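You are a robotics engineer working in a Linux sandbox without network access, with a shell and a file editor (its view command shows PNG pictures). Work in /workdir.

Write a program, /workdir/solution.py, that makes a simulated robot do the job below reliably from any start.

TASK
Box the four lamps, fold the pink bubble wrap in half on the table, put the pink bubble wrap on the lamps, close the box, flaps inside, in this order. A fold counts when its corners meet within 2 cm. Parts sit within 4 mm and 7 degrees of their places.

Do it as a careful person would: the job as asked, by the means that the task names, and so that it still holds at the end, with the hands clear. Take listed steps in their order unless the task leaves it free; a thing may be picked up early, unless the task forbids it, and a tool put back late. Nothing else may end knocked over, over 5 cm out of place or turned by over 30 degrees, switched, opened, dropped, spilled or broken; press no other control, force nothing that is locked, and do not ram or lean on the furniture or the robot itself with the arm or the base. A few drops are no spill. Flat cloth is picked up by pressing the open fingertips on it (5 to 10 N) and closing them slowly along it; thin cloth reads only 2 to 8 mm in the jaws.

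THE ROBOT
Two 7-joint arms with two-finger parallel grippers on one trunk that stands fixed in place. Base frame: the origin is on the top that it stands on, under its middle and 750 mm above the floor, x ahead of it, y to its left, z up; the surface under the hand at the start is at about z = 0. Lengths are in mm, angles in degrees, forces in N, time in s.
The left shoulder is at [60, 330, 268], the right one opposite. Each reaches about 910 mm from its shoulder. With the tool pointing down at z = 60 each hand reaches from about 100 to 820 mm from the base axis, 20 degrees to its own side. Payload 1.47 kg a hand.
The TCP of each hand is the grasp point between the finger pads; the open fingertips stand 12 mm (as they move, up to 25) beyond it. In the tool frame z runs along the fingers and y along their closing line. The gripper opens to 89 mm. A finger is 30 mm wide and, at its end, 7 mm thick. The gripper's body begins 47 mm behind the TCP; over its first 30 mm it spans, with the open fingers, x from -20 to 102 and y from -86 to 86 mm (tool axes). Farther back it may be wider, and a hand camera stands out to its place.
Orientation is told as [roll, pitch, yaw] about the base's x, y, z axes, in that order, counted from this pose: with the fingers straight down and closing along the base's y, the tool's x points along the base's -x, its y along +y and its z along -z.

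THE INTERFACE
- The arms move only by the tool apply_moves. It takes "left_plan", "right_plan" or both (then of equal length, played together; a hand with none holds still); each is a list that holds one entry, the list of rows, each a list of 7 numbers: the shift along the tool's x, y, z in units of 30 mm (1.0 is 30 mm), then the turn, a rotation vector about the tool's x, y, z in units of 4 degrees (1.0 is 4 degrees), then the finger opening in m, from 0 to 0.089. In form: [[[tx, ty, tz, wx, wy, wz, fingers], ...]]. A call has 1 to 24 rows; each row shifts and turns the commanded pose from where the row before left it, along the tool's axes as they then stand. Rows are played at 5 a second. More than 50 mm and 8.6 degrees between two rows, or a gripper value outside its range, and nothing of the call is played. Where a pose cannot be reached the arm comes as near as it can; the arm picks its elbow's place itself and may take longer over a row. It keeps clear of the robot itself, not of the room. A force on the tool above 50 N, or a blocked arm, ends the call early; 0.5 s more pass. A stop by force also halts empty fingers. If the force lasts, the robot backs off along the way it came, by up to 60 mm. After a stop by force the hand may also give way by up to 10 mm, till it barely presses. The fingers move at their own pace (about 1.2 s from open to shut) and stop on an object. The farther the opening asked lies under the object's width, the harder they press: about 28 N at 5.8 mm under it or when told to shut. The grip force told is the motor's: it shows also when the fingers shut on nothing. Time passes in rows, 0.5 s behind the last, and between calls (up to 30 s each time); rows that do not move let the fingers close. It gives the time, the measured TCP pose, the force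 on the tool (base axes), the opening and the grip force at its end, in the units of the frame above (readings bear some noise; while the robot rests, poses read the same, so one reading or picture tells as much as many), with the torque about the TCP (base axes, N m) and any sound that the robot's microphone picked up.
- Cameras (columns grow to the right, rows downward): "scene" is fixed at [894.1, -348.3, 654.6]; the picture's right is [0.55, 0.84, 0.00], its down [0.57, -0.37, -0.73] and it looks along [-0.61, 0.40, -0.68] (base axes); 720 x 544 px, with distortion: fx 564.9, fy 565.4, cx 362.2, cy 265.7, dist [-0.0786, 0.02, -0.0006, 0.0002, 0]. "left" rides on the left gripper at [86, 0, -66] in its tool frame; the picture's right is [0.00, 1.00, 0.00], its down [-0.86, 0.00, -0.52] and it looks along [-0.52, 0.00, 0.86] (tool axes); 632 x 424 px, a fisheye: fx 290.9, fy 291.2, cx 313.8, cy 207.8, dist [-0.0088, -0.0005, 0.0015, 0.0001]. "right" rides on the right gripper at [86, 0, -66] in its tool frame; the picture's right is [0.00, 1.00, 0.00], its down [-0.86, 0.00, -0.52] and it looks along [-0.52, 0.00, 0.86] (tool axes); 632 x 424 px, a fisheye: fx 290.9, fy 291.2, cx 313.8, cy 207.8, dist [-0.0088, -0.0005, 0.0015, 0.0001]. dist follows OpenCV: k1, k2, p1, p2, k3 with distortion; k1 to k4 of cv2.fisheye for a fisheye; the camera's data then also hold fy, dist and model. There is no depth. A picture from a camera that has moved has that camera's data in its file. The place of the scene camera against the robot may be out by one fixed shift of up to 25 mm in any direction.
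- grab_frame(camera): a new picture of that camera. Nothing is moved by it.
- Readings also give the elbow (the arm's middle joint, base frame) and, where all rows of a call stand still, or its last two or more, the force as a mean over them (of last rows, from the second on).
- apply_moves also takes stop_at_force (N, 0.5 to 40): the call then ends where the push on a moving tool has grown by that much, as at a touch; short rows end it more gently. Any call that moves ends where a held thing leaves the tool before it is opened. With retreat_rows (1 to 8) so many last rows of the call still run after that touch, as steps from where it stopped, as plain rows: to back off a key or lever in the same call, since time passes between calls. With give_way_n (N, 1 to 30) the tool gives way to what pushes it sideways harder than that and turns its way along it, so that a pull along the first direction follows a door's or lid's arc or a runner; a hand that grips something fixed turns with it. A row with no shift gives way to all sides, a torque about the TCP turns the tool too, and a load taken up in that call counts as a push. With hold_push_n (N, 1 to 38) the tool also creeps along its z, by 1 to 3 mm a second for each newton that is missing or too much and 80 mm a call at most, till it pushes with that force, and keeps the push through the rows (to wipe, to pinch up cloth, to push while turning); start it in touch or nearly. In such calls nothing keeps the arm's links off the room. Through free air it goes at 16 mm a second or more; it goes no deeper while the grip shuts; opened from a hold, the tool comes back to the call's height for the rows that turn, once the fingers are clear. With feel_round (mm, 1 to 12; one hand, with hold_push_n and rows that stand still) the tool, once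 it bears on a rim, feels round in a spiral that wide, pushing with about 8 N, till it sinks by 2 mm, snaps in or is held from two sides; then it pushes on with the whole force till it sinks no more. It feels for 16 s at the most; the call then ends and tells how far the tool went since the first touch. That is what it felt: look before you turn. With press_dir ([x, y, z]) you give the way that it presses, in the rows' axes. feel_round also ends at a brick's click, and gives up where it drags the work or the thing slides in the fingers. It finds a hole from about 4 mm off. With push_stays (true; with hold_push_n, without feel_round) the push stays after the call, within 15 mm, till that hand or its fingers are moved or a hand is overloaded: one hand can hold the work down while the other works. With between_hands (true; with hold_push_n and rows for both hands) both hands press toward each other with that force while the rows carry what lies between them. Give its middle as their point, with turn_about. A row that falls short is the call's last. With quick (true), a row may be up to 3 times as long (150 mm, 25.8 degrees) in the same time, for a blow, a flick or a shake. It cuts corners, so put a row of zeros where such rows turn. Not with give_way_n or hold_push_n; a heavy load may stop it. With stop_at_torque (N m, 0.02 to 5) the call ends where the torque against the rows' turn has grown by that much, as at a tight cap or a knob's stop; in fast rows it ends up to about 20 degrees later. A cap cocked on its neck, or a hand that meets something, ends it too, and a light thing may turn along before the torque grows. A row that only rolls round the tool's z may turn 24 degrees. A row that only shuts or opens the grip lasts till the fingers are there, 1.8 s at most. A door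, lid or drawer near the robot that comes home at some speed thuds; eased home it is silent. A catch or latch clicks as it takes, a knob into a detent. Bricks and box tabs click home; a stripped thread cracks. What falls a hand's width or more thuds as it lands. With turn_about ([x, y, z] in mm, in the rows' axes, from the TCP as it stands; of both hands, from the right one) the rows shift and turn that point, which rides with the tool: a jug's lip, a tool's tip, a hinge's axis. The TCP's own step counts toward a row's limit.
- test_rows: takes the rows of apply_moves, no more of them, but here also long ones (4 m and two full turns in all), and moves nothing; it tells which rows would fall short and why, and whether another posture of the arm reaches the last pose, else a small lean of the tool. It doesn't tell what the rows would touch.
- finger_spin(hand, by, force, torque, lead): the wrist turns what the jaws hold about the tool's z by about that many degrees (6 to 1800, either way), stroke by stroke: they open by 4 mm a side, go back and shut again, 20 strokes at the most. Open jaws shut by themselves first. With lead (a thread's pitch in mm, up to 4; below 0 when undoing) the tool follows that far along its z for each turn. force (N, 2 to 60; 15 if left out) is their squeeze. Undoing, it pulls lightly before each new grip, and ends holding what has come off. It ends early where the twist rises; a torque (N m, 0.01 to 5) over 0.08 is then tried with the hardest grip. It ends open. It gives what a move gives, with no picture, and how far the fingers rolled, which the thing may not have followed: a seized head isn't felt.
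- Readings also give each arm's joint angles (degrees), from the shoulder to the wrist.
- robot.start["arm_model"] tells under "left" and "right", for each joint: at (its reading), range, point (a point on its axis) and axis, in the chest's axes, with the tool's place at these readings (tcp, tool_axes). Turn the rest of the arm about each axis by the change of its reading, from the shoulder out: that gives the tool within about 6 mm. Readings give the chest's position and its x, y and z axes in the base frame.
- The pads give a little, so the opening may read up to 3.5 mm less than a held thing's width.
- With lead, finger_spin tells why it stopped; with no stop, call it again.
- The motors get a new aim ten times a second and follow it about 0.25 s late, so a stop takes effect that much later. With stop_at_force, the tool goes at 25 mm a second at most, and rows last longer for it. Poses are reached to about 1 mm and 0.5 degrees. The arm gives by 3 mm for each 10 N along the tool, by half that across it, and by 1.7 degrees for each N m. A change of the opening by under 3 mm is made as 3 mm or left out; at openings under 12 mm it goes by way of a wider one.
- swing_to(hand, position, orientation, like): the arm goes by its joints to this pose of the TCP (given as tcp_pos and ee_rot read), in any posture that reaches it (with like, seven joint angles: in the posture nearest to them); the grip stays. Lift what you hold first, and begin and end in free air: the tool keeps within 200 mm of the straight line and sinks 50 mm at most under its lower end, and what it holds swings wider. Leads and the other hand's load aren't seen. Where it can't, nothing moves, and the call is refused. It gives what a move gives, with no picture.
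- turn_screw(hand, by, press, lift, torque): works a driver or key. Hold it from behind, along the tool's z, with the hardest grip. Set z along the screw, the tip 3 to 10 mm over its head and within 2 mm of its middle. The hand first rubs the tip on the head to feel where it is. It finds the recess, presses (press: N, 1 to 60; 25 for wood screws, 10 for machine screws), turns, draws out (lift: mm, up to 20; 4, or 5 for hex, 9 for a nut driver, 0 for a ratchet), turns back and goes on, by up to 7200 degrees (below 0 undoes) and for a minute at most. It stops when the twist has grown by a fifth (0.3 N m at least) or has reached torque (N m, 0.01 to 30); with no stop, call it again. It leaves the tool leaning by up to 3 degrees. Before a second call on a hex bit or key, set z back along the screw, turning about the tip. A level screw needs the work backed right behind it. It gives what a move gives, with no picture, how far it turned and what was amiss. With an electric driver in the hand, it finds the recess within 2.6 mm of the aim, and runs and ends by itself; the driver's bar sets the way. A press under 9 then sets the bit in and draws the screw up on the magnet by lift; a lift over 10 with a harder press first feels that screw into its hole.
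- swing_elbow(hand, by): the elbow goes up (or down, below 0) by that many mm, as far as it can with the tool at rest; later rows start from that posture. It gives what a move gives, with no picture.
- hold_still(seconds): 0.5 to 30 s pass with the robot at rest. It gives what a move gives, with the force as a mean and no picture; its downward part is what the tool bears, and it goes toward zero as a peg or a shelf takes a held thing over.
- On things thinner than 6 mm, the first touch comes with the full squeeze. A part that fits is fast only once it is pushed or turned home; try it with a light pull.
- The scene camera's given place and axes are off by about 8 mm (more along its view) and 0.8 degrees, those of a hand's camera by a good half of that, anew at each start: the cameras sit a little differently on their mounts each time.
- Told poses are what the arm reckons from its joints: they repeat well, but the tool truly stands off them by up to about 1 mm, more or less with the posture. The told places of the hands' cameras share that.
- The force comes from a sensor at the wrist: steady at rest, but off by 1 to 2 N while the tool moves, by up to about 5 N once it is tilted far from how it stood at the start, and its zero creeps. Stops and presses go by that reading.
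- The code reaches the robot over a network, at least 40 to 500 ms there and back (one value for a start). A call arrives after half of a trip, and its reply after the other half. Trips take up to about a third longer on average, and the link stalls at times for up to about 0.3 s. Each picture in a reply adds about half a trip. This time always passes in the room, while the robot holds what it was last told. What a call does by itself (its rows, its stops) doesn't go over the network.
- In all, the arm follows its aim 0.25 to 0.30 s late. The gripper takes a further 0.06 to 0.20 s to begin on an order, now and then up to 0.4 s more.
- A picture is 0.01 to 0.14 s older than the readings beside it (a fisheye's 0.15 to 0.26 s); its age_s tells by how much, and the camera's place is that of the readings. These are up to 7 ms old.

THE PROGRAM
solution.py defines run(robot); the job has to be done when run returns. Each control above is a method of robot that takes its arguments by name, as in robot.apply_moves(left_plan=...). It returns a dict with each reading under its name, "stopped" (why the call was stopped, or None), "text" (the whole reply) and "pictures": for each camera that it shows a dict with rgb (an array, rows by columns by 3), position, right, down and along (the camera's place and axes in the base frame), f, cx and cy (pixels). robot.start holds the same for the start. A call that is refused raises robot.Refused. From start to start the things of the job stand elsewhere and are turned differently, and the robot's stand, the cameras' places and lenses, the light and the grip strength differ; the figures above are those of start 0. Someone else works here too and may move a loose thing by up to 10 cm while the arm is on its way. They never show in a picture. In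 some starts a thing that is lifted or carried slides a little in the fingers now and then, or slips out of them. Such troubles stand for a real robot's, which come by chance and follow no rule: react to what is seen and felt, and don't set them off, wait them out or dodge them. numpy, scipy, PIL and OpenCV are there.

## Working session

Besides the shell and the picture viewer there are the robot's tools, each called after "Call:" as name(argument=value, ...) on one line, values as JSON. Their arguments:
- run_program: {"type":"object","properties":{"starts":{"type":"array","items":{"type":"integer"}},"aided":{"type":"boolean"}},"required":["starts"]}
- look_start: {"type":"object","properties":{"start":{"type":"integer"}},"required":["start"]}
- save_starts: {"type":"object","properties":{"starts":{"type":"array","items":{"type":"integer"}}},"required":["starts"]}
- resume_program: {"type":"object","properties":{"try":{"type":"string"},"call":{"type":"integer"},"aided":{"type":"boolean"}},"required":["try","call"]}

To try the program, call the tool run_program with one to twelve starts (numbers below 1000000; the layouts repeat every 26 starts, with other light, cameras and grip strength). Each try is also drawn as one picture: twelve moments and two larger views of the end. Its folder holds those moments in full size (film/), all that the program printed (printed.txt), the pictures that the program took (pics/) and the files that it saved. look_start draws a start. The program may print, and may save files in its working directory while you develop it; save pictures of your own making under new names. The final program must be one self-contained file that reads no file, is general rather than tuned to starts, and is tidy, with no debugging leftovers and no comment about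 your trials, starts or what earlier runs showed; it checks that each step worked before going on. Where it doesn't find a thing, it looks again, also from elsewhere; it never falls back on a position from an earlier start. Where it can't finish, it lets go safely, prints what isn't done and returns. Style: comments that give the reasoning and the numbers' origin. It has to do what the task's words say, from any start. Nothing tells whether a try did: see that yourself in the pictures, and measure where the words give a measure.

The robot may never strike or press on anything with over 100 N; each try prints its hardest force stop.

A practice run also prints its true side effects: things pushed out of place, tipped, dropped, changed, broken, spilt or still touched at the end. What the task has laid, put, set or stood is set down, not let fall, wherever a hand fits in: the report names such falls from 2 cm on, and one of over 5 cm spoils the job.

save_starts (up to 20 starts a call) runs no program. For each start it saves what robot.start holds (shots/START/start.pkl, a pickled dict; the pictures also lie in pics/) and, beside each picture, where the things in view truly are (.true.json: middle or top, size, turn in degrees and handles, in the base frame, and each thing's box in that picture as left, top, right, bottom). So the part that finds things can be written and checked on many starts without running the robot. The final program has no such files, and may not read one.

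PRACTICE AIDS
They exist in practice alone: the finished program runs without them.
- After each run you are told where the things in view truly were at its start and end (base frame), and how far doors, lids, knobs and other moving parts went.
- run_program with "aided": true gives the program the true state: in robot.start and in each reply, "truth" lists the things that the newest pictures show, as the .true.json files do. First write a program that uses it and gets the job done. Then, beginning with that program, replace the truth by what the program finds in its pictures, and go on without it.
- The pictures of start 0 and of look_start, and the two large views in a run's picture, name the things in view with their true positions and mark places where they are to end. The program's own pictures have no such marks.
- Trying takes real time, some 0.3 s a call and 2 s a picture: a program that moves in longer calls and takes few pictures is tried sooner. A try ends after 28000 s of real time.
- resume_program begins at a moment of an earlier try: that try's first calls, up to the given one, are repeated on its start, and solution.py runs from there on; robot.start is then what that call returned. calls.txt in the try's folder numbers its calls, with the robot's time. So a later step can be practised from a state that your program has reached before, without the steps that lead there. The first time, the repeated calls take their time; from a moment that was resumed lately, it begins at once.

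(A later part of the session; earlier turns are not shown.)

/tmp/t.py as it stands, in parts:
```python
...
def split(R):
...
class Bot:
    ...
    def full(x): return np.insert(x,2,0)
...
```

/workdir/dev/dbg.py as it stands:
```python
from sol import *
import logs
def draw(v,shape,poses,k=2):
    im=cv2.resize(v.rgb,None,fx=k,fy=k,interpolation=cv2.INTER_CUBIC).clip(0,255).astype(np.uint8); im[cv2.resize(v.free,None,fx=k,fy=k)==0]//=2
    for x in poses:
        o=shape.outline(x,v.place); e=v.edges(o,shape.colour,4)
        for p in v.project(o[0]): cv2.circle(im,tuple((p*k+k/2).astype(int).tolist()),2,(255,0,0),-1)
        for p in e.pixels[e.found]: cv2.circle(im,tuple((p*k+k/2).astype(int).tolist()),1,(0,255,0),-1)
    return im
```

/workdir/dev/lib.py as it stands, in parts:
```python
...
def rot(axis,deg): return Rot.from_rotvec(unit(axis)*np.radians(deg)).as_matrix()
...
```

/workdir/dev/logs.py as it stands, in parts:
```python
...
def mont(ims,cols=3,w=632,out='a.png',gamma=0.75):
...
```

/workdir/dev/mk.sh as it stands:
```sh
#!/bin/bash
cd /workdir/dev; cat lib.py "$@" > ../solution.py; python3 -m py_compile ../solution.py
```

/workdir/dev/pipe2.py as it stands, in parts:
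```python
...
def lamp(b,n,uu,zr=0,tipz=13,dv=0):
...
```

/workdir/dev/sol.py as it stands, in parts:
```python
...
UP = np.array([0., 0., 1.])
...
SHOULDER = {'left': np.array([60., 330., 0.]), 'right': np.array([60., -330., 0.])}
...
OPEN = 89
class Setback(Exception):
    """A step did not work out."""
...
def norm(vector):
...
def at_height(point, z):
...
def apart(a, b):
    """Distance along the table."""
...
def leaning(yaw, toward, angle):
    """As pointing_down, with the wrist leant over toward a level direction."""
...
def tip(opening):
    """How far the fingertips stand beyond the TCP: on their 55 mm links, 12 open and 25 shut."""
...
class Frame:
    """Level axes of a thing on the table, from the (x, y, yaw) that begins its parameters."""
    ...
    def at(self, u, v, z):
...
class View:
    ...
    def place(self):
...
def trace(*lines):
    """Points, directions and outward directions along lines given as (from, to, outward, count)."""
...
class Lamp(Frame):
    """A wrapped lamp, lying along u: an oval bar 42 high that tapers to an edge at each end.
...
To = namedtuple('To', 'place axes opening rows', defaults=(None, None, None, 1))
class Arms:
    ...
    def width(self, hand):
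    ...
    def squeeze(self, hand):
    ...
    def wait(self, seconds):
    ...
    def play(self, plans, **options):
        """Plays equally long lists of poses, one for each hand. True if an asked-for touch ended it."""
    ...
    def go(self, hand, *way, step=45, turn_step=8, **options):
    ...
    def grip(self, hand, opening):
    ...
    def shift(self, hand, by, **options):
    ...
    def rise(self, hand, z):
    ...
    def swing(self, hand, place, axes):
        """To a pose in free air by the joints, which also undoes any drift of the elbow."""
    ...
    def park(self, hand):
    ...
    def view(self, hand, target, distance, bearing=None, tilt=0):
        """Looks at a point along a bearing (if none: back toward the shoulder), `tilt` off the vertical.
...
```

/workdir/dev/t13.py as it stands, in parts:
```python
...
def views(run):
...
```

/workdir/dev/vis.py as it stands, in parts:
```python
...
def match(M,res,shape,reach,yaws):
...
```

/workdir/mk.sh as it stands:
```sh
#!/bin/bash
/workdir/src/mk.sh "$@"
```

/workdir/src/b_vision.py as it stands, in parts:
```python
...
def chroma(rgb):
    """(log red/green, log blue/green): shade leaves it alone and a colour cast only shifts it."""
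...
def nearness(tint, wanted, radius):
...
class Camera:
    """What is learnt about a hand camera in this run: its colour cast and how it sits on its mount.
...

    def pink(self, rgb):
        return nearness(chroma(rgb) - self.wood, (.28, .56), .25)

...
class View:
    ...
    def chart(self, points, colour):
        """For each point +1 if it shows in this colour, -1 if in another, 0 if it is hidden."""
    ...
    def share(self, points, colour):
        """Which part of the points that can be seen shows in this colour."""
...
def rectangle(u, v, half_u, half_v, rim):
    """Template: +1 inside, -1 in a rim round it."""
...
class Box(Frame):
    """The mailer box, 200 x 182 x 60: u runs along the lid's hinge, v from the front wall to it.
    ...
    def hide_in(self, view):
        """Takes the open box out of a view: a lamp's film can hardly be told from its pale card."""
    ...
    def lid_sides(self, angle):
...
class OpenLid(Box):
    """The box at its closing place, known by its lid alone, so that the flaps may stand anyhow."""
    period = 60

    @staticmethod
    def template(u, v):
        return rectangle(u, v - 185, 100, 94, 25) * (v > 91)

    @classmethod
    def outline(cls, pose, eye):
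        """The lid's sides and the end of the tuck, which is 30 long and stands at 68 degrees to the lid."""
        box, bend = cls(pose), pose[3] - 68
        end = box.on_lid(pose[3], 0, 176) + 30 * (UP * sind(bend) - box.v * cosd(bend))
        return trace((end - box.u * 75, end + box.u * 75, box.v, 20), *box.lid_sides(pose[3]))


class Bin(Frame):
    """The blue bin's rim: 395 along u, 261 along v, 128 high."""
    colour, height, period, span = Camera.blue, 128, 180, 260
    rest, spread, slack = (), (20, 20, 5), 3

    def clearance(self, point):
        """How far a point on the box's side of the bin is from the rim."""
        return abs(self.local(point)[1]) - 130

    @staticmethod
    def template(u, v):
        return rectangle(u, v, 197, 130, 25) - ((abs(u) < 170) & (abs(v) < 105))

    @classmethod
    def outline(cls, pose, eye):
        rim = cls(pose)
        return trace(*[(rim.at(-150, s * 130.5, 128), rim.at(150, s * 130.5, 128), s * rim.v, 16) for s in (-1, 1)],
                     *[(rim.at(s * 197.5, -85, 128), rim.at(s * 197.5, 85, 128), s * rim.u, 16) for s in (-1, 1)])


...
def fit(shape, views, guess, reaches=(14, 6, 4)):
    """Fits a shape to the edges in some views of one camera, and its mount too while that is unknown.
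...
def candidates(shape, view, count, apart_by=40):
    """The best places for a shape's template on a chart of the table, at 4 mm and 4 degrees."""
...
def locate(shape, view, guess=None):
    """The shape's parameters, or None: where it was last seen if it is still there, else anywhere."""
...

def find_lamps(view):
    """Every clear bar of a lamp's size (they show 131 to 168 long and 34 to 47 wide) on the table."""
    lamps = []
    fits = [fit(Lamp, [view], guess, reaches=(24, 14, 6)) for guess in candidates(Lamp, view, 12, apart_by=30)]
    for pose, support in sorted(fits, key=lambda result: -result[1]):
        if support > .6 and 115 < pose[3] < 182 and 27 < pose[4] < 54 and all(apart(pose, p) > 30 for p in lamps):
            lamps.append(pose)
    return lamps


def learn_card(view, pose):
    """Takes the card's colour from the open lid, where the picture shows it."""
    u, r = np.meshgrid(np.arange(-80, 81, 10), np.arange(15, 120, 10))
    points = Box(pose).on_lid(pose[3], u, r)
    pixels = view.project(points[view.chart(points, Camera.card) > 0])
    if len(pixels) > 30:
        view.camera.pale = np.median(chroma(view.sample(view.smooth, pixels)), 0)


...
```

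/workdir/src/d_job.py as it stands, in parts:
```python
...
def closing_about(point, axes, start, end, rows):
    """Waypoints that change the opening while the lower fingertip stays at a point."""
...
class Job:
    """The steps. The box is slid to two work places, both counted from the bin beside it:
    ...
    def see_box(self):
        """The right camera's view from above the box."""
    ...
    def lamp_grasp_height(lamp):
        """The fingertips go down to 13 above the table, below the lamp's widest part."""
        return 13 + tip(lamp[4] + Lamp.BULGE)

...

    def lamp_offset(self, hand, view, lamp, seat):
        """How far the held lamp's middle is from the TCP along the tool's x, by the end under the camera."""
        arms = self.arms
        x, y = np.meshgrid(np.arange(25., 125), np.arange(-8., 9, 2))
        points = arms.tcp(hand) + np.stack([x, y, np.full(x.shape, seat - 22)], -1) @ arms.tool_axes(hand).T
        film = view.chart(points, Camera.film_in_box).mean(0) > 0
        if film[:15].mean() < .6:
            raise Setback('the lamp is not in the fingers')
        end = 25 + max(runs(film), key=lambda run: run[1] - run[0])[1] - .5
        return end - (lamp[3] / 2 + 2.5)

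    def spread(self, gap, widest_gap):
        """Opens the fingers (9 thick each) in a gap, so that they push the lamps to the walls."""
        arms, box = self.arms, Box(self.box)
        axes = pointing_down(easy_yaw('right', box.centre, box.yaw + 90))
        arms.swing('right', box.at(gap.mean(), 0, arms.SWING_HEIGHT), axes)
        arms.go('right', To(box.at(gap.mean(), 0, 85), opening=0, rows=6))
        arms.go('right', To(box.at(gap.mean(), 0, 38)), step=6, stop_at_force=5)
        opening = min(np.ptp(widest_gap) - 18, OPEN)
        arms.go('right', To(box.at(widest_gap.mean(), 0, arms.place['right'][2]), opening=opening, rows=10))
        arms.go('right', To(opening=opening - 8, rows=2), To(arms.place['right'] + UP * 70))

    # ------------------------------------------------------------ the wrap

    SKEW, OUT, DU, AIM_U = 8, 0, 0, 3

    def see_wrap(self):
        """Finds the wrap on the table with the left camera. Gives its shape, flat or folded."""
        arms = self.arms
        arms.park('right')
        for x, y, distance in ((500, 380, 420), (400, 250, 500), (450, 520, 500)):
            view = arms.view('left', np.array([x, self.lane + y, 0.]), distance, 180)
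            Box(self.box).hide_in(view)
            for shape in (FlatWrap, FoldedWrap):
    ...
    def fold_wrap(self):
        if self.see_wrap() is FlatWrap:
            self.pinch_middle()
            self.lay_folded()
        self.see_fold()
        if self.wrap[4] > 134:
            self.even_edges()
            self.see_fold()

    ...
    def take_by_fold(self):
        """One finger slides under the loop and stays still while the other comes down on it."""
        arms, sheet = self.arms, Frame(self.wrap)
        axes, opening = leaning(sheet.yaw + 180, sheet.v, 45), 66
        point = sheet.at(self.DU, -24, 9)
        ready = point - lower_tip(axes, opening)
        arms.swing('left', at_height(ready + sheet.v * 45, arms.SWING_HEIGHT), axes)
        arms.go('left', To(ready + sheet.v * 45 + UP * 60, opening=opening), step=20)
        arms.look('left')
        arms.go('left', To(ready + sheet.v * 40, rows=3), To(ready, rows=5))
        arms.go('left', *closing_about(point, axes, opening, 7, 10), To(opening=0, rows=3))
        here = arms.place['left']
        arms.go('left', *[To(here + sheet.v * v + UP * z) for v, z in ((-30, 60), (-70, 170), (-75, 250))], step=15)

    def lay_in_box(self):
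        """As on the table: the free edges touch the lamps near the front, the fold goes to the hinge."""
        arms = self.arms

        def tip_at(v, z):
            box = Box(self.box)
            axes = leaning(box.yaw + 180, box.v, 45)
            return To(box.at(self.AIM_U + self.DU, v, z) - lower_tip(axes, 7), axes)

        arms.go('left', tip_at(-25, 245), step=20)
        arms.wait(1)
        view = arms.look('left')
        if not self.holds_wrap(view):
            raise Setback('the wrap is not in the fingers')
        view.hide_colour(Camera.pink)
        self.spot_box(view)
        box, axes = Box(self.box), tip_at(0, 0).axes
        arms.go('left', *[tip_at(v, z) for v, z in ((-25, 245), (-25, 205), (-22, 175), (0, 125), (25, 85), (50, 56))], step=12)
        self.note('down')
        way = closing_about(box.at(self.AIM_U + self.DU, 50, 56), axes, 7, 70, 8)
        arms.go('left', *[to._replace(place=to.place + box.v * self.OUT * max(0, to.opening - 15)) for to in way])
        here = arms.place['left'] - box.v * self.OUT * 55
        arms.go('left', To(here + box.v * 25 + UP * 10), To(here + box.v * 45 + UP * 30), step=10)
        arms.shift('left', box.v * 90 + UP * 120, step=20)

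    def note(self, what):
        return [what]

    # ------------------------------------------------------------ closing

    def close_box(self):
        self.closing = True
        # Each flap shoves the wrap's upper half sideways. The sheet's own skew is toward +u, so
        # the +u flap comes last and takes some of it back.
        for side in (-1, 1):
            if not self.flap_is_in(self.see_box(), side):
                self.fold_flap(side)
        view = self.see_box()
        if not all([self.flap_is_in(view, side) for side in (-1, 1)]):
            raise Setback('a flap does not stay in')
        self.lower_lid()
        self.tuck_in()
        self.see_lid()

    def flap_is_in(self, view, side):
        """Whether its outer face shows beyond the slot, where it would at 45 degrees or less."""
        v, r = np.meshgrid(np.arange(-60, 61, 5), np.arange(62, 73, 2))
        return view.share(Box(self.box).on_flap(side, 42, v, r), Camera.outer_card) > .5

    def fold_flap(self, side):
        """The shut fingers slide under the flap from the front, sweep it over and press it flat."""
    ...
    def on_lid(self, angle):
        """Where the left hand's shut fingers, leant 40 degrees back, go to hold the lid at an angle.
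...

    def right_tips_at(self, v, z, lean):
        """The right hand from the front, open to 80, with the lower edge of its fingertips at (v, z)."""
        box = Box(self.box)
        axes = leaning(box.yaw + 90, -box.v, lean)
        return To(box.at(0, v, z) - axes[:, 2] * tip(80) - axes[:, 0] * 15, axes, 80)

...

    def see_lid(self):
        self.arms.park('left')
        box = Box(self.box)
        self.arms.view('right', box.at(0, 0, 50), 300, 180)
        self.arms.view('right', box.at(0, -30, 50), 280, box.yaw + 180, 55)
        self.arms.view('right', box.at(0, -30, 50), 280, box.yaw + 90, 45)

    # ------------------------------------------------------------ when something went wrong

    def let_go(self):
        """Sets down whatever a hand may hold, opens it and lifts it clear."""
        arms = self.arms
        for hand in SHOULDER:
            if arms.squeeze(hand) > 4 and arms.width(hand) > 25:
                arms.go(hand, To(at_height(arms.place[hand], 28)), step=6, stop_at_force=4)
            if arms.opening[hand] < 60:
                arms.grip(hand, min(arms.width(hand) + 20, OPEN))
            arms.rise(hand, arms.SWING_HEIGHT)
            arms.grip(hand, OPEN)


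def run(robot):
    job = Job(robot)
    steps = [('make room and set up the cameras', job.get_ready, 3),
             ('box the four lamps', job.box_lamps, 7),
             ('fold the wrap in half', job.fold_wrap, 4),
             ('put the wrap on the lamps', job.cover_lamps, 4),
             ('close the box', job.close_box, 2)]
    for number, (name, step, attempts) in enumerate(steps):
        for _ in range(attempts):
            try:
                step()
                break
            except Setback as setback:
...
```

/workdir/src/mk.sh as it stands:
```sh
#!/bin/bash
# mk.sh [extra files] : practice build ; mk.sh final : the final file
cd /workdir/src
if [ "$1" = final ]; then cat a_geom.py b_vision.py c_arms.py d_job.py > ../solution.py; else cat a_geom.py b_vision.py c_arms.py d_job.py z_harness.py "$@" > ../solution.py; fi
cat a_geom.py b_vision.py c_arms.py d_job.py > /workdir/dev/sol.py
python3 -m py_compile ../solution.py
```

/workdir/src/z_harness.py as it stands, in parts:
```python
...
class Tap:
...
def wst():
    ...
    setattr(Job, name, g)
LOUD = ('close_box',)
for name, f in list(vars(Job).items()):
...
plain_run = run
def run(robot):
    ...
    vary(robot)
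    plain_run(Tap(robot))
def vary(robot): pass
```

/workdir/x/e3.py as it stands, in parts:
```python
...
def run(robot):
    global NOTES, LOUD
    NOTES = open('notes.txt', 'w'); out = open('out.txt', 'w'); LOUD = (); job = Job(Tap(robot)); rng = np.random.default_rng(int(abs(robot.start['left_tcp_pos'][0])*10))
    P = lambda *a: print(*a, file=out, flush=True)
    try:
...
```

View /workdir/dev/a.png

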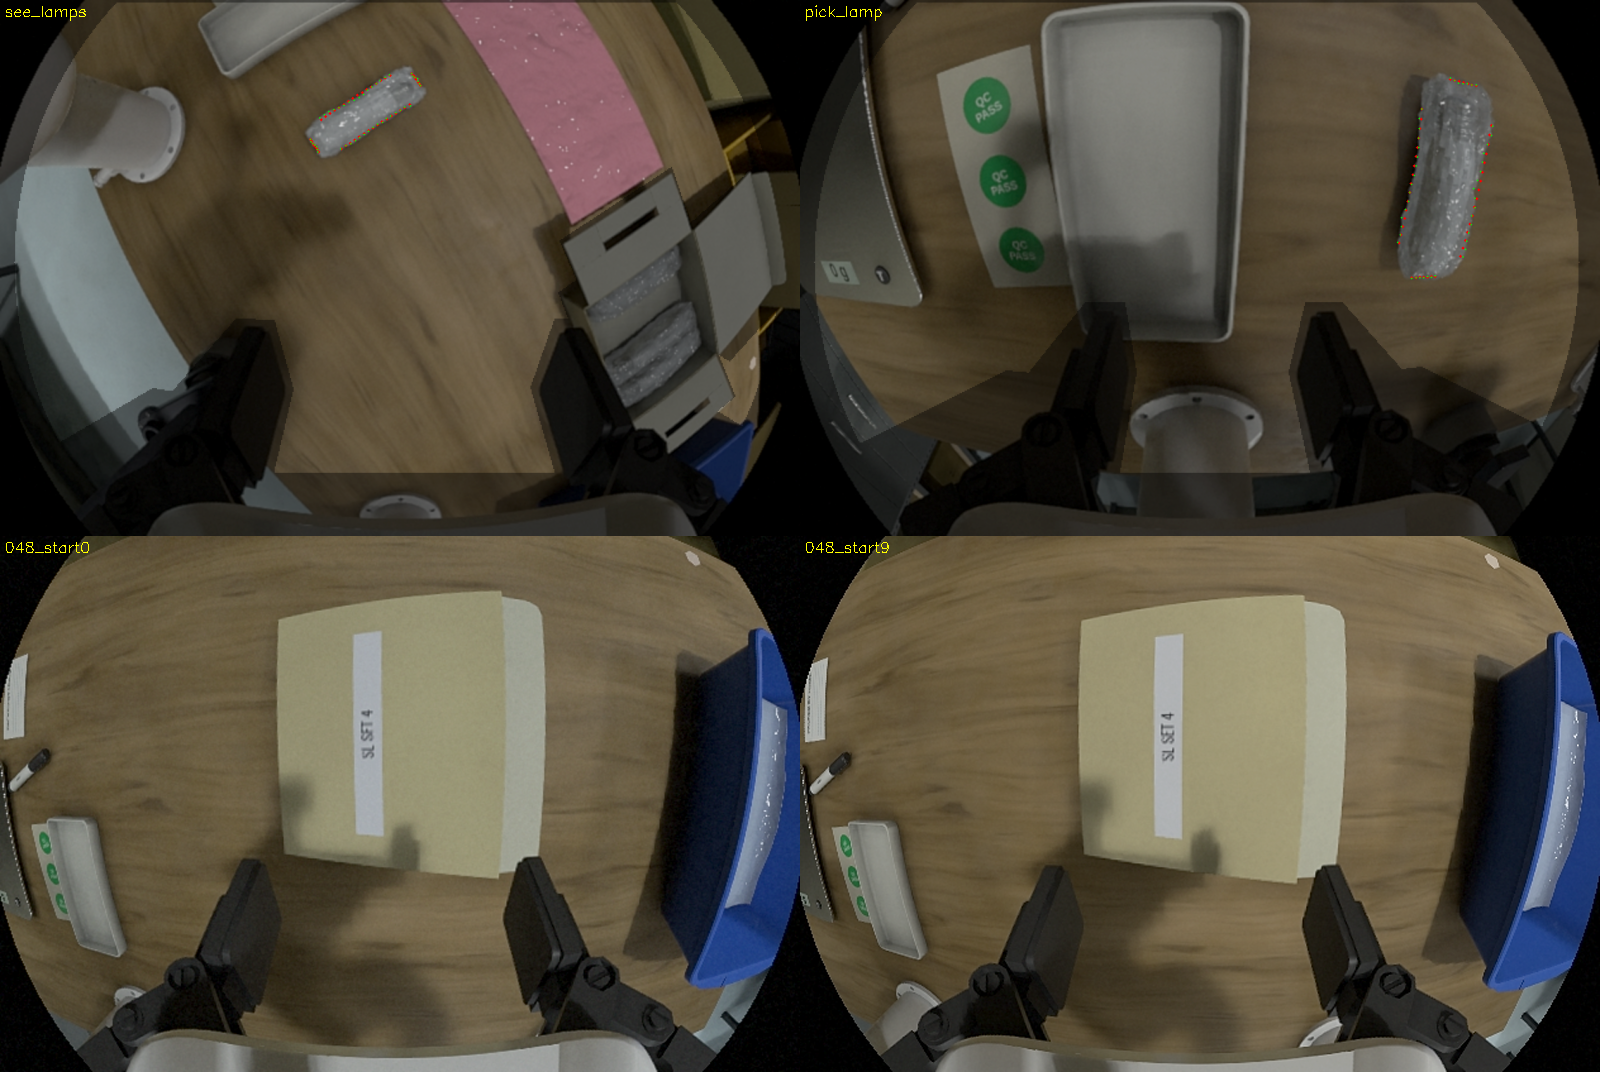

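```bash
cd /workdir/runs; python3 - <<'E'
import re,glob,numpy as np
for f in sorted(glob.glob('04[678]_*/trace.txt')):
    for l in open(f):
        m=re.match(r"(\d+) (\[.*?\]) (.*?) (\[.*?\]) -> (\[.*?\]) hand (\d+)",l); a,b=np.array(eval(m[4])),np.array(eval(m[5])); d=np.linalg.norm(a-b)
        step=m[2]; n=m[3]
        ok=('drag_box' in step or 'nudge' in step) or (n.startswith('lamp') and ('put_lamp' in step or 'spread' in step)) or (n.startswith('pink') and any(k in step for k in('pinch','lay_','take_by','even','[]')))
        if d>9 and not ok: print(f[:11],l[:130].strip())
E
grep -h "put_lamp.*high \(27\|10\)" 048*/notes.txt | cut -c1-150; grep -l "high 27" 048*/notes.txt; grep -h lamp_offset 048*/notes.txt | awk '{printf "%s ",$4}'; echo; grep -h "see_fold" 048*/notes.txt | sed -E 's/.*\[(.*)\] w.*(dx.*) gaps.*/\1 \2/' | awk '{print $4,$5,$6,$7,$8}' | uniq | tr '\n' ';'; grep -E "draw_out|pick_lamp|put_lamp|spread" 048_start24/notes.txt | cut -c1-140 | head -20
```

```text
048_start0/ 261 ['fold_flap'] pink bubble wrap [485.0, -75.0, 57.0] -> [474.0, -74.0, 51.0] hand 101 [251. 590. 320.] [ 534. -150.  104.]
048_start1/ 264 ['fold_flap'] pink bubble wrap [485.0, -170.0, 56.0] -> [473.0, -169.0, 52.0] hand 104 [250. 590. 320.] [ 533. -249.  103.]
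048_start2/ 255 ['fold_flap'] pink bubble wrap [484.0, -79.0, 56.0] -> [472.0, -78.0, 52.0] hand 104 [251. 590. 320.] [ 533. -158.  103.]
048_start20 263 ['fold_flap'] pink bubble wrap [485.0, 19.0, 56.0] -> [475.0, 20.0, 51.0] hand 100 [250. 590. 320.] [533. -55. 103.]
048_start4/ 263 ['fold_flap'] pink bubble wrap [485.0, 26.0, 57.0] -> [474.0, 28.0, 52.0] hand 101 [250. 590. 320.] [532. -51. 103.]
048_start5/ 275 ['fold_flap'] pink bubble wrap [486.0, -172.0, 57.0] -> [477.0, -171.0, 51.0] hand 103 [250. 590. 320.] [ 536. -249.  104.]
048_start7/ 263 ['fold_flap'] pink bubble wrap [484.0, 16.0, 57.0] -> [473.0, 19.0, 52.0] hand 103 [250. 590. 320.] [532. -62. 104.]
048_start8/ 261 ['fold_flap'] pink bubble wrap [486.0, -79.0, 56.0] -> [477.0, -78.0, 52.0] hand 102 [250. 590. 320.] [ 532. -156.  104.]
048_start9/ 271 ['fold_flap'] pink bubble wrap [487.0, -126.0, 56.0] -> [477.0, -125.0, 52.0] hand 101 [250. 590. 320.] [ 534. -202.  103.]
  put_lamp 72-79 t135 u57 high 10 170(56,3,24)
  put_lamp 73-80 t119 u57 high 27 170(60,0,24)
048_start7/notes.txt
-2.0 -2.7 -3.8 -2.4 -2.0 -3.8 -4.0 -1.7 -3.3 -5.0 -5.6 -2.9 -3.0 -3.9 -3.0 -2.9 -4.1 -3.8 -1.7 -17.9 -3.0 -3.8 -1.7 -3.0 -3.9 -4.1 -1.0 -4.0 -3.5 -3.6 -1.1 -2.4 -3.8 -4.4 -2.0 -20.1 -3.9 -4.8 -1.5 -2.0 -3.8 -3.0 -1.5 -2.0 -2.0 -3.0 -0.5 
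172.6 135.7 dx-1 dy-8 rot+12;173.6 132. dx+0 dy+8 rot+16;174.1 132.6 dx+0 dy+8 rot+16;174.1 135.4 dx+11 dy-3 rot+20;174.5 134.1 dx+13 dy+7 rot+24;174.6 134.5 dx+13 dy+7 rot+24;174.3 132.1 dx-0 dy+6 rot+11;174.4 132.6 dx-0 dy+6 rot+11;174.4 134.4 dx+11 dy+4 rot+20;174.2 133.1 dx+12 dy+8 rot+23;174.2 133.5 dx+12 dy+8 rot+23;174.3 134.4 dx+1 dy+6 rot+15;172.8 132.8 dx+0 dy+9 rot+18;173.7 134.7 dx+0 dy+9 rot+18;173.5 132. dx+0 dy+4 rot+15;173.6 132.7 dx+0 dy+4 rot+15;176.5 134.5 dx+16 dy+6 rot+25;176.7 134.2 dx+16 dy+8 rot+27;176.7 134.6 dx+16 dy+8 rot+27;175.5 136.9 dx-8 dy-10 rot+3;174.6 131.4 dx-4 dy+9 rot+10;175. 132.1 dx-4 dy+9 rot+10;174.9 134.9 dx+12 dy-0 rot+21;175. 133.7 dx+14 dy+6 rot+26;175.3 134.3 dx+14 dy+6 rot+26;172.9 135.7 dx+9 dy-4 rot+17;173.1 132.8 dx+10 dy+6 rot+22;173.4 133.3 dx+10 dy+6 rot+22;171.7 139. dx+8 dy-16 rot+17;174.5 133.3 dx+12 dy+8 rot+23;174.9 133.7 dx+12 dy+8 rot+23;  pick_lamp 65-72 t121 right [290.7 264.6   0.9 166.   45.6] w47.6 f11.1
  draw_out 72-72 t121 False wrap top3 dx-0 dy-310 rot+0 gaps 310 310 boxerr [ 0.2  0.8 -0.6] le180 li181 ri152 tu68
  put_lamp 72-79 t135 u57 high 10 170(56,3,24)
  pick_lamp 86-93 t159 right [349.9  10.  -30.  155.7  45.1] w48.8 f14.9
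  draw_out 93-93 t159 False wrap top3 dx-0 dy-310 rot+0 gaps 310 310 boxerr [ 0.4  0.3 -0.3] le180 li181 ri152 tu68
  put_lamp 93-100 t171 u-57 high 4 170(56,3,24) 158(-58,5,24)
  spread 104-109 t192 [-31.  29.] [-48.  47.] 170(72,2,24) 158(-71,6,24)
  pick_lamp 116-123 t216 right [346.  112.5  -2.7 168.1  34.5] w36.1 f8.9
  draw_out 123-123 t216 False wrap top3 dx-0 dy-310 rot+0 gaps 310 310 boxerr [-0.   0.4 -0.5] le179 li182 ri152 tu68
  put_lamp 123-130 t230 u8 high 4 170(72,3,24) 171(9,3,24) 158(-71,6,24)
  spread 134-139 t247 [-43. -10.] [-45.   7.] 170(72,2,24) 171(28,2,24) 158(-71,6,24)
  pick_lamp 146-153 t271 right [285.6 175.6   0.9 131.9  38.7] w40.0 f9.5
  draw_out 153-153 t271 False wrap top3 dx-0 dy-310 rot+0 gaps 310 310 boxerr [ 0.4  0.4 -0.6] le179 li184 ri152 tu68
  put_lamp 153-160 t285 u-18 high 19 170(72,3,24) 134(-20,0,24) 171(29,2,24) 158(-71,7,24)
```

```bash
cd /workdir/dev; cat > t22.py <<'E'
from t13 import *
import glob,re,os
ims=[]; R={}
for d in sorted(glob.glob('../runs/048_*')):
    r=os.path.basename(d); offs=[float(l.split()[3]) for l in open(d+'/notes.txt') if 'lamp_offset' in l]; k=0
    for e,v in views(r):
        if e['tag']!='put_lamp': continue
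        n,t=max(((n,t) for n,t in e['truth'].items() if n[:4]=='lamp' and n!='lamps'),key=lambda a:a[1]['centre'][2])
        c=(np.array(t['centre'])-e['p'])@e['R']; R.setdefault(n,[]).append((c[0],offs[k],c[2]))
        if offs[k]<-10: ims.append((v.rgb.astype(np.uint8),r+n))
        k+=1
for n,a in R.items(): print(n); print(np.array(a).T)
logs.mont(ims,2,632)
E
python3 t22.py
```

```text
lamp170
[[  0.17   0.1    1.45   1.58  -0.63  -0.3    0.3   -0.5   -0.02   2.17   1.4    0.47]
 [ -2.    -2.    -3.3   -2.9   -2.9  -17.9   -3.    -4.    -2.4  -20.1   -2.    -2.  ]
 [ 15.8   14.8   15.29  14.81  15.3   15.2   20.2   15.1   14.3   14.61  13.3   14.7 ]]
lamp158
[[ 1.28  0.53  0.83  2.82 -1.06  1.13  1.28  0.17 -0.36  1.3   1.62  1.25]
 [-2.7  -3.8  -5.   -3.   -4.1  -3.   -3.9  -3.5  -3.8  -3.9  -3.8  -2.  ]
 [15.   14.6  15.3  14.52 15.1  14.8  14.5  15.5  14.3  14.5  15.11 14.4 ]]
lamp171
[[ 0.79  0.27 -0.37  1.72 -1.24 -0.51  0.08  0.63 -0.33  0.24  2.08  0.2 ]
 [-3.8  -4.   -5.6  -3.9  -3.8  -3.8  -4.1  -3.6  -4.4  -4.8  -3.   -3.  ]
 [15.2  16.1  16.1  16.1  16.8  16.3  15.2  15.3  16.7  15.8  15.6  15.8 ]]
lamp134
[[ 0.43  0.17  1.32 -0.3   0.42  1.38  1.89  1.01  2.8   2.1   0.83]
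 [-2.4  -1.7  -3.   -1.7  -1.7  -1.   -1.1  -2.   -1.5  -1.5  -0.5 ]
 [15.5  15.5  15.2  15.6  15.8  15.4  15.   14.7  15.3  15.2  15.1 ]]
```

View /workdir/dev/a.png

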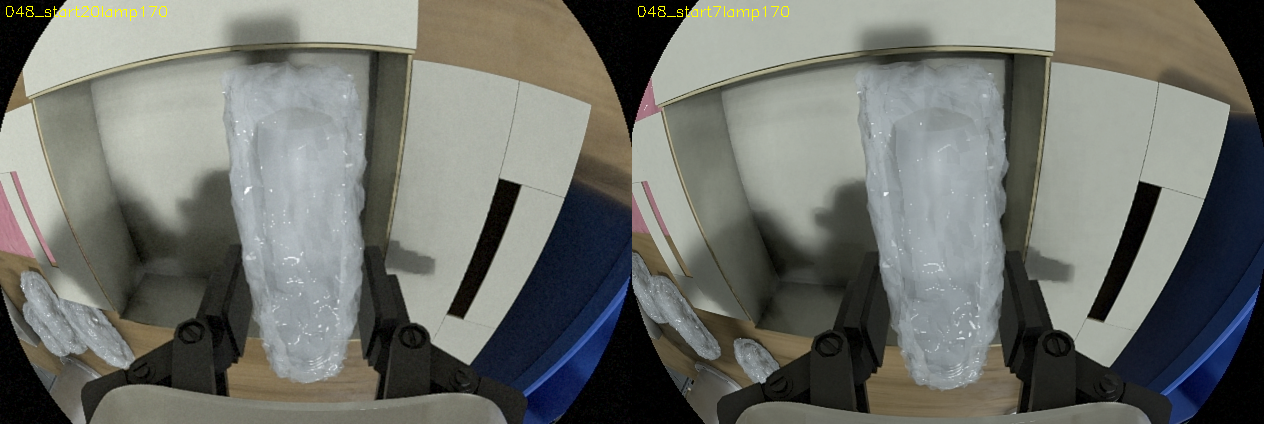

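```bash
cd /workdir/src; python3 - <<'E'
def edit(fn):
    global s,name; name=fn; s=open(fn).read()
def save(): open(name,'w').write(s)
def rep(a,b):
    global s
    assert s.count(a)==1,(s.count(a),a)
    s=s.replace(a,b)
def between(a,b,new):
    global s
    i=s.index(a); j=s.index(b,i); s=s[:i]+new+s[j:]
edit('b_vision.py')
rep('''    period = 60

''','''    period, spread = 60, (20, 20, 5, 15, 4, 4)

''')
rep('''class Bin(Frame):''','''class LoweredLid(OpenLid):
    """The same with the lid shut or ajar, known by its outer face. Perspective tells its angle."""
    colour, rest = Camera.outer_card, (8, 0, 0)

    @staticmethod
    def template(u, v):
        return rectangle(u, v, 100, 90, 25)

    @classmethod
    def outline(cls, pose, eye):
        box = cls(pose)
        ends = [(box.on_lid(pose[3], -90, r), box.on_lid(pose[3], 90, r), side * box.v, 16) for r, side in ((0, 1), (178, -1))]
        return trace(*ends, *box.lid_sides(pose[3]))


class Bin(Frame):''')
between("def find_lamps(view):","def learn_card",'''def find_lamps(view):
    """Every clear bar of a lamp's size (they show 131 to 168 long and 34 to 47 wide) on the table."""
    lamps = []
    fits = [fit(Lamp, [view], guess, reaches=(24, 14, 6)) for guess in candidates(Lamp, view, 12, apart_by=30)]
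    for pose, support in sorted(fits, key=lambda result: -result[1]):
        sized = 115 < pose[3] < 182 and 27 < pose[4] < 54
        # With one side out of sight, it might as well be a strip of the white tray.
        sides = [Frame(pose).at(np.arange(-50, 51, 5), side * (pose[4] / 2 + 6), 20) for side in (-1, 1)]
        in_sight = all((view.chart(points, Camera.film) != 0).mean() > .4 for points in sides)
        if support > .6 and sized and in_sight and all(apart(pose, other) > 30 for other in lamps):
            lamps.append(pose)
    return lamps


''')
save()
edit('d_job.py')
between("    def lamp_offset(self","    def spread(",'''    def lamp_offset(self, hand, view, lamp, seat):
        """How far the held lamp's middle is from the TCP along the tool's x, by the end under the camera."""
        arms = self.arms
        learn_card(view, self.box)
        x, y = np.meshgrid(np.arange(25., 125), np.arange(-12., 13, 2))
        points = arms.tcp(hand) + np.stack([x, y, np.full(x.shape, seat - 18)], -1) @ arms.tool_axes(hand).T
        film = (view.chart(points, Camera.film_in_box) > 0).mean(0)
        if film[:30].mean() < .5:
            raise Setback('the lamp is not in the fingers')
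        return 25.5 + np.argmax(np.cumsum(film - .5)) - lamp[3] / 2

''')
save()
E
./mk.sh; cd ../dev; cat > t22.py <<'E'
from t13 import *
import glob,re,os
R={}
class A:
    def tcp(s,h): return e['p']
    def tool_axes(s,h): return e['R']
j=Job.__new__(Job); j.arms=A()
for d in sorted(glob.glob('../runs/048_*')):
    r=os.path.basename(d); P=[np.array(re.search(r'\[(.*?)\]',l)[1].split(),float) for l in open(d+'/notes.txt') if 'pick_lamp' in l and 'SETB' not in l]; k=0
    for e,v in views(r):
        if e['tag']=='see_lid':
            g=e['xt'].copy(); g[3]=2; x=locate(LoweredLid,v,g); print(r,'lid',x[:4]-e['xt'][:4],fit(LoweredLid,[v],x)[1])
        if e['tag']=='see_lamps':
            Box(e['xt']).hide_in(v); L=find_lamps(v); T=[t for n,t in e['truth'].items() if n[:4]=='lamp' and n!='lamps' and apart(t['centre'],e['xt'])>110]
            if len(L)!=len(T) or any(min(apart(p,t['centre']) for t in T)>6 for p in L): print(r,'LAMPS',len(T),L)
        if e['tag']!='put_lamp': continue
        n,t=max(((n,t) for n,t in e['truth'].items() if n[:4]=='lamp' and n!='lamps'),key=lambda a:a[1]['centre'][2])
        c=(np.array(t['centre'])-e['p'])@e['R']; j.box=e['xt']
        R.setdefault(n,[]).append(j.lamp_offset(0,v,P[k],j.lamp_grasp_height(P[k]))-c[0]); k+=1
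for n,a in R.items(): print(n,np.array(a).round(1))
E
python3 t22.py
```

```text
048_start0 lid [ 0.11 -0.53  0.39 -0.3 ] 1.0
048_start1 lid [ 0.5  -0.89  0.04 -0.25] 1.0
048_start17 LAMPS 1 [array([309.9 , 178.9 ,   3.16, 127.33,  38.28,  20.  ]), array([278.8 , 323.95,   0.31, 166.57,  40.57,  20.  ])]
048_start17 LAMPS 1 [array([310.28, 179.14,   3.16, 127.46,  38.16,  20.  ]), array([278.97, 323.78,   0.14, 166.48,  40.62,  20.  ])]
048_start17 LAMPS 1 [array([310.22, 178.99,   3.  , 127.48,  38.18,  20.  ]), array([278.97, 323.66,   0.04, 166.49,  40.62,  20.  ])]
048_start17 LAMPS 1 [array([309.64, 179.21,   3.15, 127.48,  38.3 ,  20.  ]), array([277.86, 323.84,   0.05, 165.07,  40.55,  20.  ])]
048_start17 LAMPS 1 [array([309.99, 179.1 ,   3.05, 127.29,  38.18,  20.  ]), array([278.84, 323.98,   0.08, 166.58,  40.54,  20.  ])]
048_start17 LAMPS 1 [array([310.06, 179.42,   3.2 , 127.62,  38.17,  20.  ]), array([278.08, 324.06,  -0.09, 164.96,  40.55,  20.  ])]
048_start17 LAMPS 1 [array([310.12, 179.22,   3.14, 127.33,  38.22,  20.  ]), array([278.92, 324.15,   0.06, 166.52,  40.56,  20.  ])]
048_start2 lid [ 1.51 -0.3  -0.08 -0.24] 1.0
048_start20 lid [ 0.13 -0.26  0.36 -0.21] 1.0
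048_start24 lid [-0.43  1.09 -0.94 -0.08] 1.0
048_start4 LAMPS 2 [array([309.63, 209.16,   2.87, 163.58,  33.27,  20.  ]), array([317.53, 275.76,   0.71, 127.08,  37.98,  20.  ]), array([275.71, 424.18,  -0.06, 162.15,  40.53,  20.  ])]
048_start4 LAMPS 1 [array([317.47, 276.01,   0.7 , 126.81,  37.62,  20.  ]), array([ 771.1 , -421.22,  -88.28,  155.46,   41.42,   20.  ]), array([ 784.22, -383.38,   72.69,  157.62,   40.47,   20.  ])]
048_start4 lid [-0.27 -0.27 -0.15 -0.04] 1.0
048_start5 lid [ 0.4  -0.72  0.14 -0.37] 1.0
048_start7 lid [-0.73 -1.01  0.09 -0.02] 1.0
048_start8 lid [-1.29  1.05 -0.59 -0.29] 1.0
048_start9 lid [ 0.19  0.77  0.01 -0.07] 1.0
lamp170 [ 0.4 -0.6 -2.2 -2.   0.2 -2.1 -0.8 -1.   0.1 -5.8 -0.9  0. ]
lamp158 [-2.5 -1.8 -3.3 -4.3 -1.6 -1.6 -2.6 -2.1 -1.9 -2.6 -2.  -1.7]
lamp171 [-2.1 -2.7 -1.7 -3.1 -1.1 -0.8 -1.6 -2.7 -0.6 -2.5 -2.6 -0.7]
lamp134 [-1.3 -0.4 -2.8 -0.9 -1.7 -1.8 -1.5 -1.5 -2.8 -2.1 -0.8]
```

```bash
cd /workdir/src; cat > ../dev/ed.py <<'E'
S={}
def edit(fn): S['n']='/workdir/src/'+fn; S['s']=open(S['n']).read()
def save(): open(S['n'],'w').write(S['s'])
def rep(a,b):
    assert S['s'].count(a)==1,(S['s'].count(a),a)
    S['s']=S['s'].replace(a,b)
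def between(a,b,new):
    s=S['s']; i=s.index(a); j=s.index(b,i); S['s']=s[:i]+new+s[j:]
E
PYTHONPATH=../dev python3 - <<'E'
from ed import *
edit('b_vision.py')
rep('''        # With one side out of sight, it might as well be a strip of the white tray.
        sides = [Frame(pose).at(np.arange(-50, 51, 5), side * (pose[4] / 2 + 6), 20) for side in (-1, 1)]
        in_sight = all((view.chart(points, Camera.film) != 0).mean() > .4 for points in sides)
        if support > .6 and sized and in_sight and''','''        # A wall of the white tray looks much the same, but has not the table on both sides.
        sides = [Frame(pose).at(np.arange(-50, 51, 5), side * (pose[4] / 2 + 7), 20) for side in (-1, 1)]
        alone = all(view.share(points, Camera.table) > .3 for points in sides)
        if support > .6 and sized and alone and''')
rep('''    def pink(self, rgb):''','''    def table(self, rgb):
        return nearness(chroma(rgb), self.wood, .22)

    def pink(self, rgb):''')
save()
edit('d_job.py')
rep("return 25.5 + np.argmax(np.cumsum(film - .5)) - lamp[3] / 2","return 27.5 + np.argmax(np.cumsum(film - .5)) - lamp[3] / 2")
save()
E
./mk.sh; cd ../dev; cat > t23.py <<'E'
from t13 import *
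import glob,os,sys
lo=[]
for d in sorted(glob.glob('../runs/'+sys.argv[1])):
    r=os.path.basename(d)
    for e,v in views(r):
        if e['tag']=='see_lamps':
            Box(e['xt']).hide_in(v); L=[p for p in find_lamps(v) if p[0]<700]; T=[t for n,t in e['truth'].items() if n[:4]=='lamp' and n!='lamps' and apart(t['centre'],e['xt'])>110]
            if len(L)!=len(T) or any(min(apart(p,t['centre']) for t in T)>6 for p in L): print(r,'LAMPS',len(T),L)
            lo+=[min(v.share(Frame(p).at(np.arange(-50,51,5),s*(p[4]/2+7),20),Camera.table) for s in(-1,1)) for p in L]
print(len(lo),np.sort(lo)[:12])
E
python3 t23.py '048_*'
```

```text
126 [0.62 0.62 0.62 0.67 0.86 0.86 0.9  0.9  0.9  0.95 0.95 0.95]
```

```bash
cd /workdir/src; PYTHONPATH=../dev python3 - <<'E'
from ed import *
edit('d_job.py')
rep("    SKEW, OUT, DU, AIM_U = 8, 0, 0, 3\n","    SKEW, AIM_U = 10.5, 5\n")
rep("if self.wrap[4] > 134:","if self.wrap[4] > 135.2:")
rep("sheet.at(self.DU, -24, 9)","sheet.at(0, -24, 9)")
rep("box.at(self.AIM_U + self.DU, v, z)","box.at(self.AIM_U, v, z)")
between("        arms.go('left', *[tip_at(v, z) for v, z in ((-25, 245)","        arms.go('left', To(here + box.v * 25",'''        way = (-25, 245), (-25, 205), (-22, 175), (0, 125), (25, 85), (47, 56)
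        arms.go('left', *[tip_at(v, z) for v, z in way], step=12)
        arms.go('left', *closing_about(box.at(self.AIM_U, *way[-1]), axes, 7, 70, 8))
        here = arms.place['left']
''')
between("    def note(self","    # ------------------------------------------------------------ closing","")
between("    def close_box(self):","    def flap_is_in",'''    def close_box(self):
        if not (self.closing and self.see_lowered_lid()):
            self.fold_flaps()
            self.lower_lid()
        self.tuck_in()
        if not self.see_lowered_lid() or self.box[3] > 3.5:
            raise Setback('the lid does not stay shut')

    def fold_flaps(self):
        self.closing = True
        # Each flap shoves the wrap's upper half sideways. The sheet's own skew is toward +u, so
        # the +u flap comes last and takes some of it back.
        for side in (-1, 1):
            if not self.flap_is_in(self.see_box(), side):
                self.fold_flap(side)
        view = self.see_box()
        if not all(self.flap_is_in(view, side) for side in (-1, 1)):
            raise Setback('a flap does not stay in')

''')
between("    def right_tips_at(self","    # ------------------------------------------------------------ when something",'''    def right_tips_at(self, v, z, lean, edge):
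        """The right hand from the front, open to 80, with the upper (1) or lower (-1) edge of its tips at (v, z)."""
        box = Box(self.box)
        axes = leaning(box.yaw + 90, -box.v, lean)
        return To(box.at(0, v, z) - axes[:, 2] * tip(80) + axes[:, 0] * 15 * edge, axes, 80)

    def raise_lid(self):
        """Bends up a lid that has sagged nearly to the table, from its side, where there is room under it."""
        arms, box = self.arms, Box(self.box)
        axes = leaning(box.yaw + 180, -box.u, 40)

        def tips_at(u, angle):
            point = box.on_lid(angle, u, 110) - UP * 19 - axes[:, 2] * tip(0)
            return To(point, axes, 0)

        beside = tips_at(-135, 195)
        arms.swing('left', at_height(beside.place, arms.SWING_HEIGHT), axes)
        arms.go('left', To(beside.place + UP * 40, opening=0, rows=6), beside._replace(rows=3))
        arms.go('left', *[tips_at(-90, angle) for angle in (195, 180, 165, 150, 135)], step=12)
        arms.wait(3)
        arms.go('left', *[tips_at(-90, angle) for angle in (150, 165, 180)], tips_at(-135, 180), step=12)

    def lower_lid(self):
        """The right hand holds both flaps down, one with each finger, till the lid is over them."""
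        arms, box = self.arms, Box(self.box)
        if self.box[3] > 190:
            arms.park('right')
            self.raise_lid()
        hover = self.right_tips_at(-72, 188, 45, -1)
        arms.swing('right', at_height(hover.place, max(hover.place[2], arms.SWING_HEIGHT)), hover.axes)
        arms.go('right', self.right_tips_at(-72, 150, 45, -1)._replace(rows=5))
        arms.go('right', self.right_tips_at(-72, 68, 45, -1), step=12)
        arms.go('right', self.right_tips_at(-72, 58, 45, -1), step=3)
        # The left fingers come in from beyond the tuck, 3 mm above the table.
        under = self.on_lid(188.5)
        behind = under.place + box.v * 50
        arms.swing('left', at_height(behind, 230), under.axes)
        arms.go('left', To(behind + UP * 60, opening=0, rows=5), To(behind, rows=3), under._replace(rows=3))
        arms.go('left', *[self.on_lid(angle) for angle in np.linspace(188.5, 35, 22)[1:]], step=25)
        here = arms.place['right']
        arms.go('right', To(here + UP * 6), To(here + UP * 8 - box.v * 60), step=15)

    def tuck_in(self):
        """The tuck stands at 68 degrees and so points past the front wall; it has to be bent to 90."""
        arms = self.arms
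        ready = {'left': self.on_lid(35), 'right': self.right_tips_at(-135, 106, 55, 1)}
        for hand, to in ready.items():
            if norm(arms.place[hand] - to.place) > 100:
                arms.swing(hand, at_height(to.place, 260), to.axes)
                arms.go(hand, to._replace(rows=6))
        arms.go('left', *[self.on_lid(angle) for angle in (28, 20, 14, 12.2)])
        arms.go('right', ready['right'])
        # Card springs back the less the longer it is held: first the lid's hinge and the flaps are set.
        arms.go('left', self.on_lid(4), step=6)
        arms.go('left', self.on_lid(-2), step=2, stop_at_force=2)
        arms.wait(30)
        arms.go('left', self.on_lid(12.2), step=12)
        # The right fingertips follow the tuck's end on its arc; then the lid comes down and they leave.
        arc = [(-110, 106), (-104, 103), (-102, 95), (-99, 88), (-94, 81), (-89, 76)] + [(-84, 73)] * 4
        right = [self.right_tips_at(v, z, 55, 1) for v, z in arc + [(-105, 73), (-125, 73), (-125, 73)]]
        left = [self.on_lid(angle) for angle in [12.2] * 7 + [10.3, 7.7, 6.2, 3.9, 1.7, 0]]
        arms.play({'right': [to[:3] for to in right], 'left': [to[:3] for to in left]})
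        arms.wait(30)
        arms.shift('left', UP * 28, step=1.5)  # eased off slowly, the lid gathers no speed to jump open
        arms.shift('left', UP * 62)
        arms.go('right', self.right_tips_at(-150, 200, 55, 1))

    def see_lowered_lid(self):
        self.arms.park('left')
        view = self.arms.view('right', at_height(self.box, 60), 300, 180)
        pose = locate(LoweredLid, view, np.r_[self.box[:3], LoweredLid.rest])
        if pose is not None:
            self.box = pose
        return pose is not None

''')
between("    def let_go(self):","def run(robot)",'''    def let_go(self):
        """Sets down whatever a hand may hold, opens it and lifts it clear."""
        arms = self.arms
        for hand in SHOULDER:
            if arms.squeeze(hand) > 4 and arms.width(hand) > 1:
                arms.go(hand, To(at_height(arms.place[hand], min(40, arms.place[hand][2]))), step=6, stop_at_force=4)
                arms.grip(hand, min(arms.width(hand) + 16, OPEN))
            arms.rise(hand, arms.SWING_HEIGHT)
            arms.grip(hand, OPEN)


''')
rep("job.close_box, 2)","job.close_box, 4)")
rep('''        """The fingertips go down to 13 above the table, below the lamp's widest part."""
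        return 13 + tip(lamp[4] + Lamp.BULGE)''','''        """The fingertips go below the lamp's widest part (21 high), to 13 above the table.

        The short lamp is held higher: it goes in last, where its neighbours stop the fingers early.
        """
        return (13 if lamp[3] > 142 else 17) + tip(lamp[4] + Lamp.BULGE)''')
save()
edit('z_harness.py')
rep("LOUD = ('close_box',)","LOUD = ()")
rep("    plain_run(Tap(robot))\n","    plain_run(Tap(robot))\n    print('END', wst()[:60])\n")
save()
E
./mk.sh; cat > ../dev/sm.sh <<'E'
#!/bin/bash
# summary of the wrap's state through the runs of one batch
cd /workdir/runs
for d in $1_*; do echo -n "${d#*_} $(grep VARY $d/notes.txt | cut -c6-) "; python3 - $d <<'P'
import sys,re
o=[];last=None
for l in open(sys.argv[1]+'/notes.txt'):
    k=l.split()[0]; m=re.search(r'dx(\S+) dy(\S+) rot(\S+) gaps (\d+) (\d+)(?: in box c(\S+) yaw(\S+))?',l)
    if 'SETBACK' in l and l.startswith('  '+k): o.append('!'+l.split('SETBACK')[1].strip()[:40])
    if m and k in('see_fold','lay_in_box','fold_flaps','tuck_in'):
        t='%s %s %s g%d'%(m[1],m[2],m[3],max(int(m[4]),int(m[5])))
        if k=='see_fold':
            if t==last: continue
            last=t; t='V%.0f '%float(re.search(r'\[(.*?)\]',l)[1].split()[4])+t
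        if k in('lay_in_box','tuck_in'): t+=' c%s y%s'%(m[6],m[7])
        if k=='tuck_in': t+=' '+' '.join(re.findall(r'(?:li|tu)\d+',l))
        o.append(t)
print(' | '.join(o))
P
done
E
chmod +x ../dev/sm.sh
```

```text
(no output)
```

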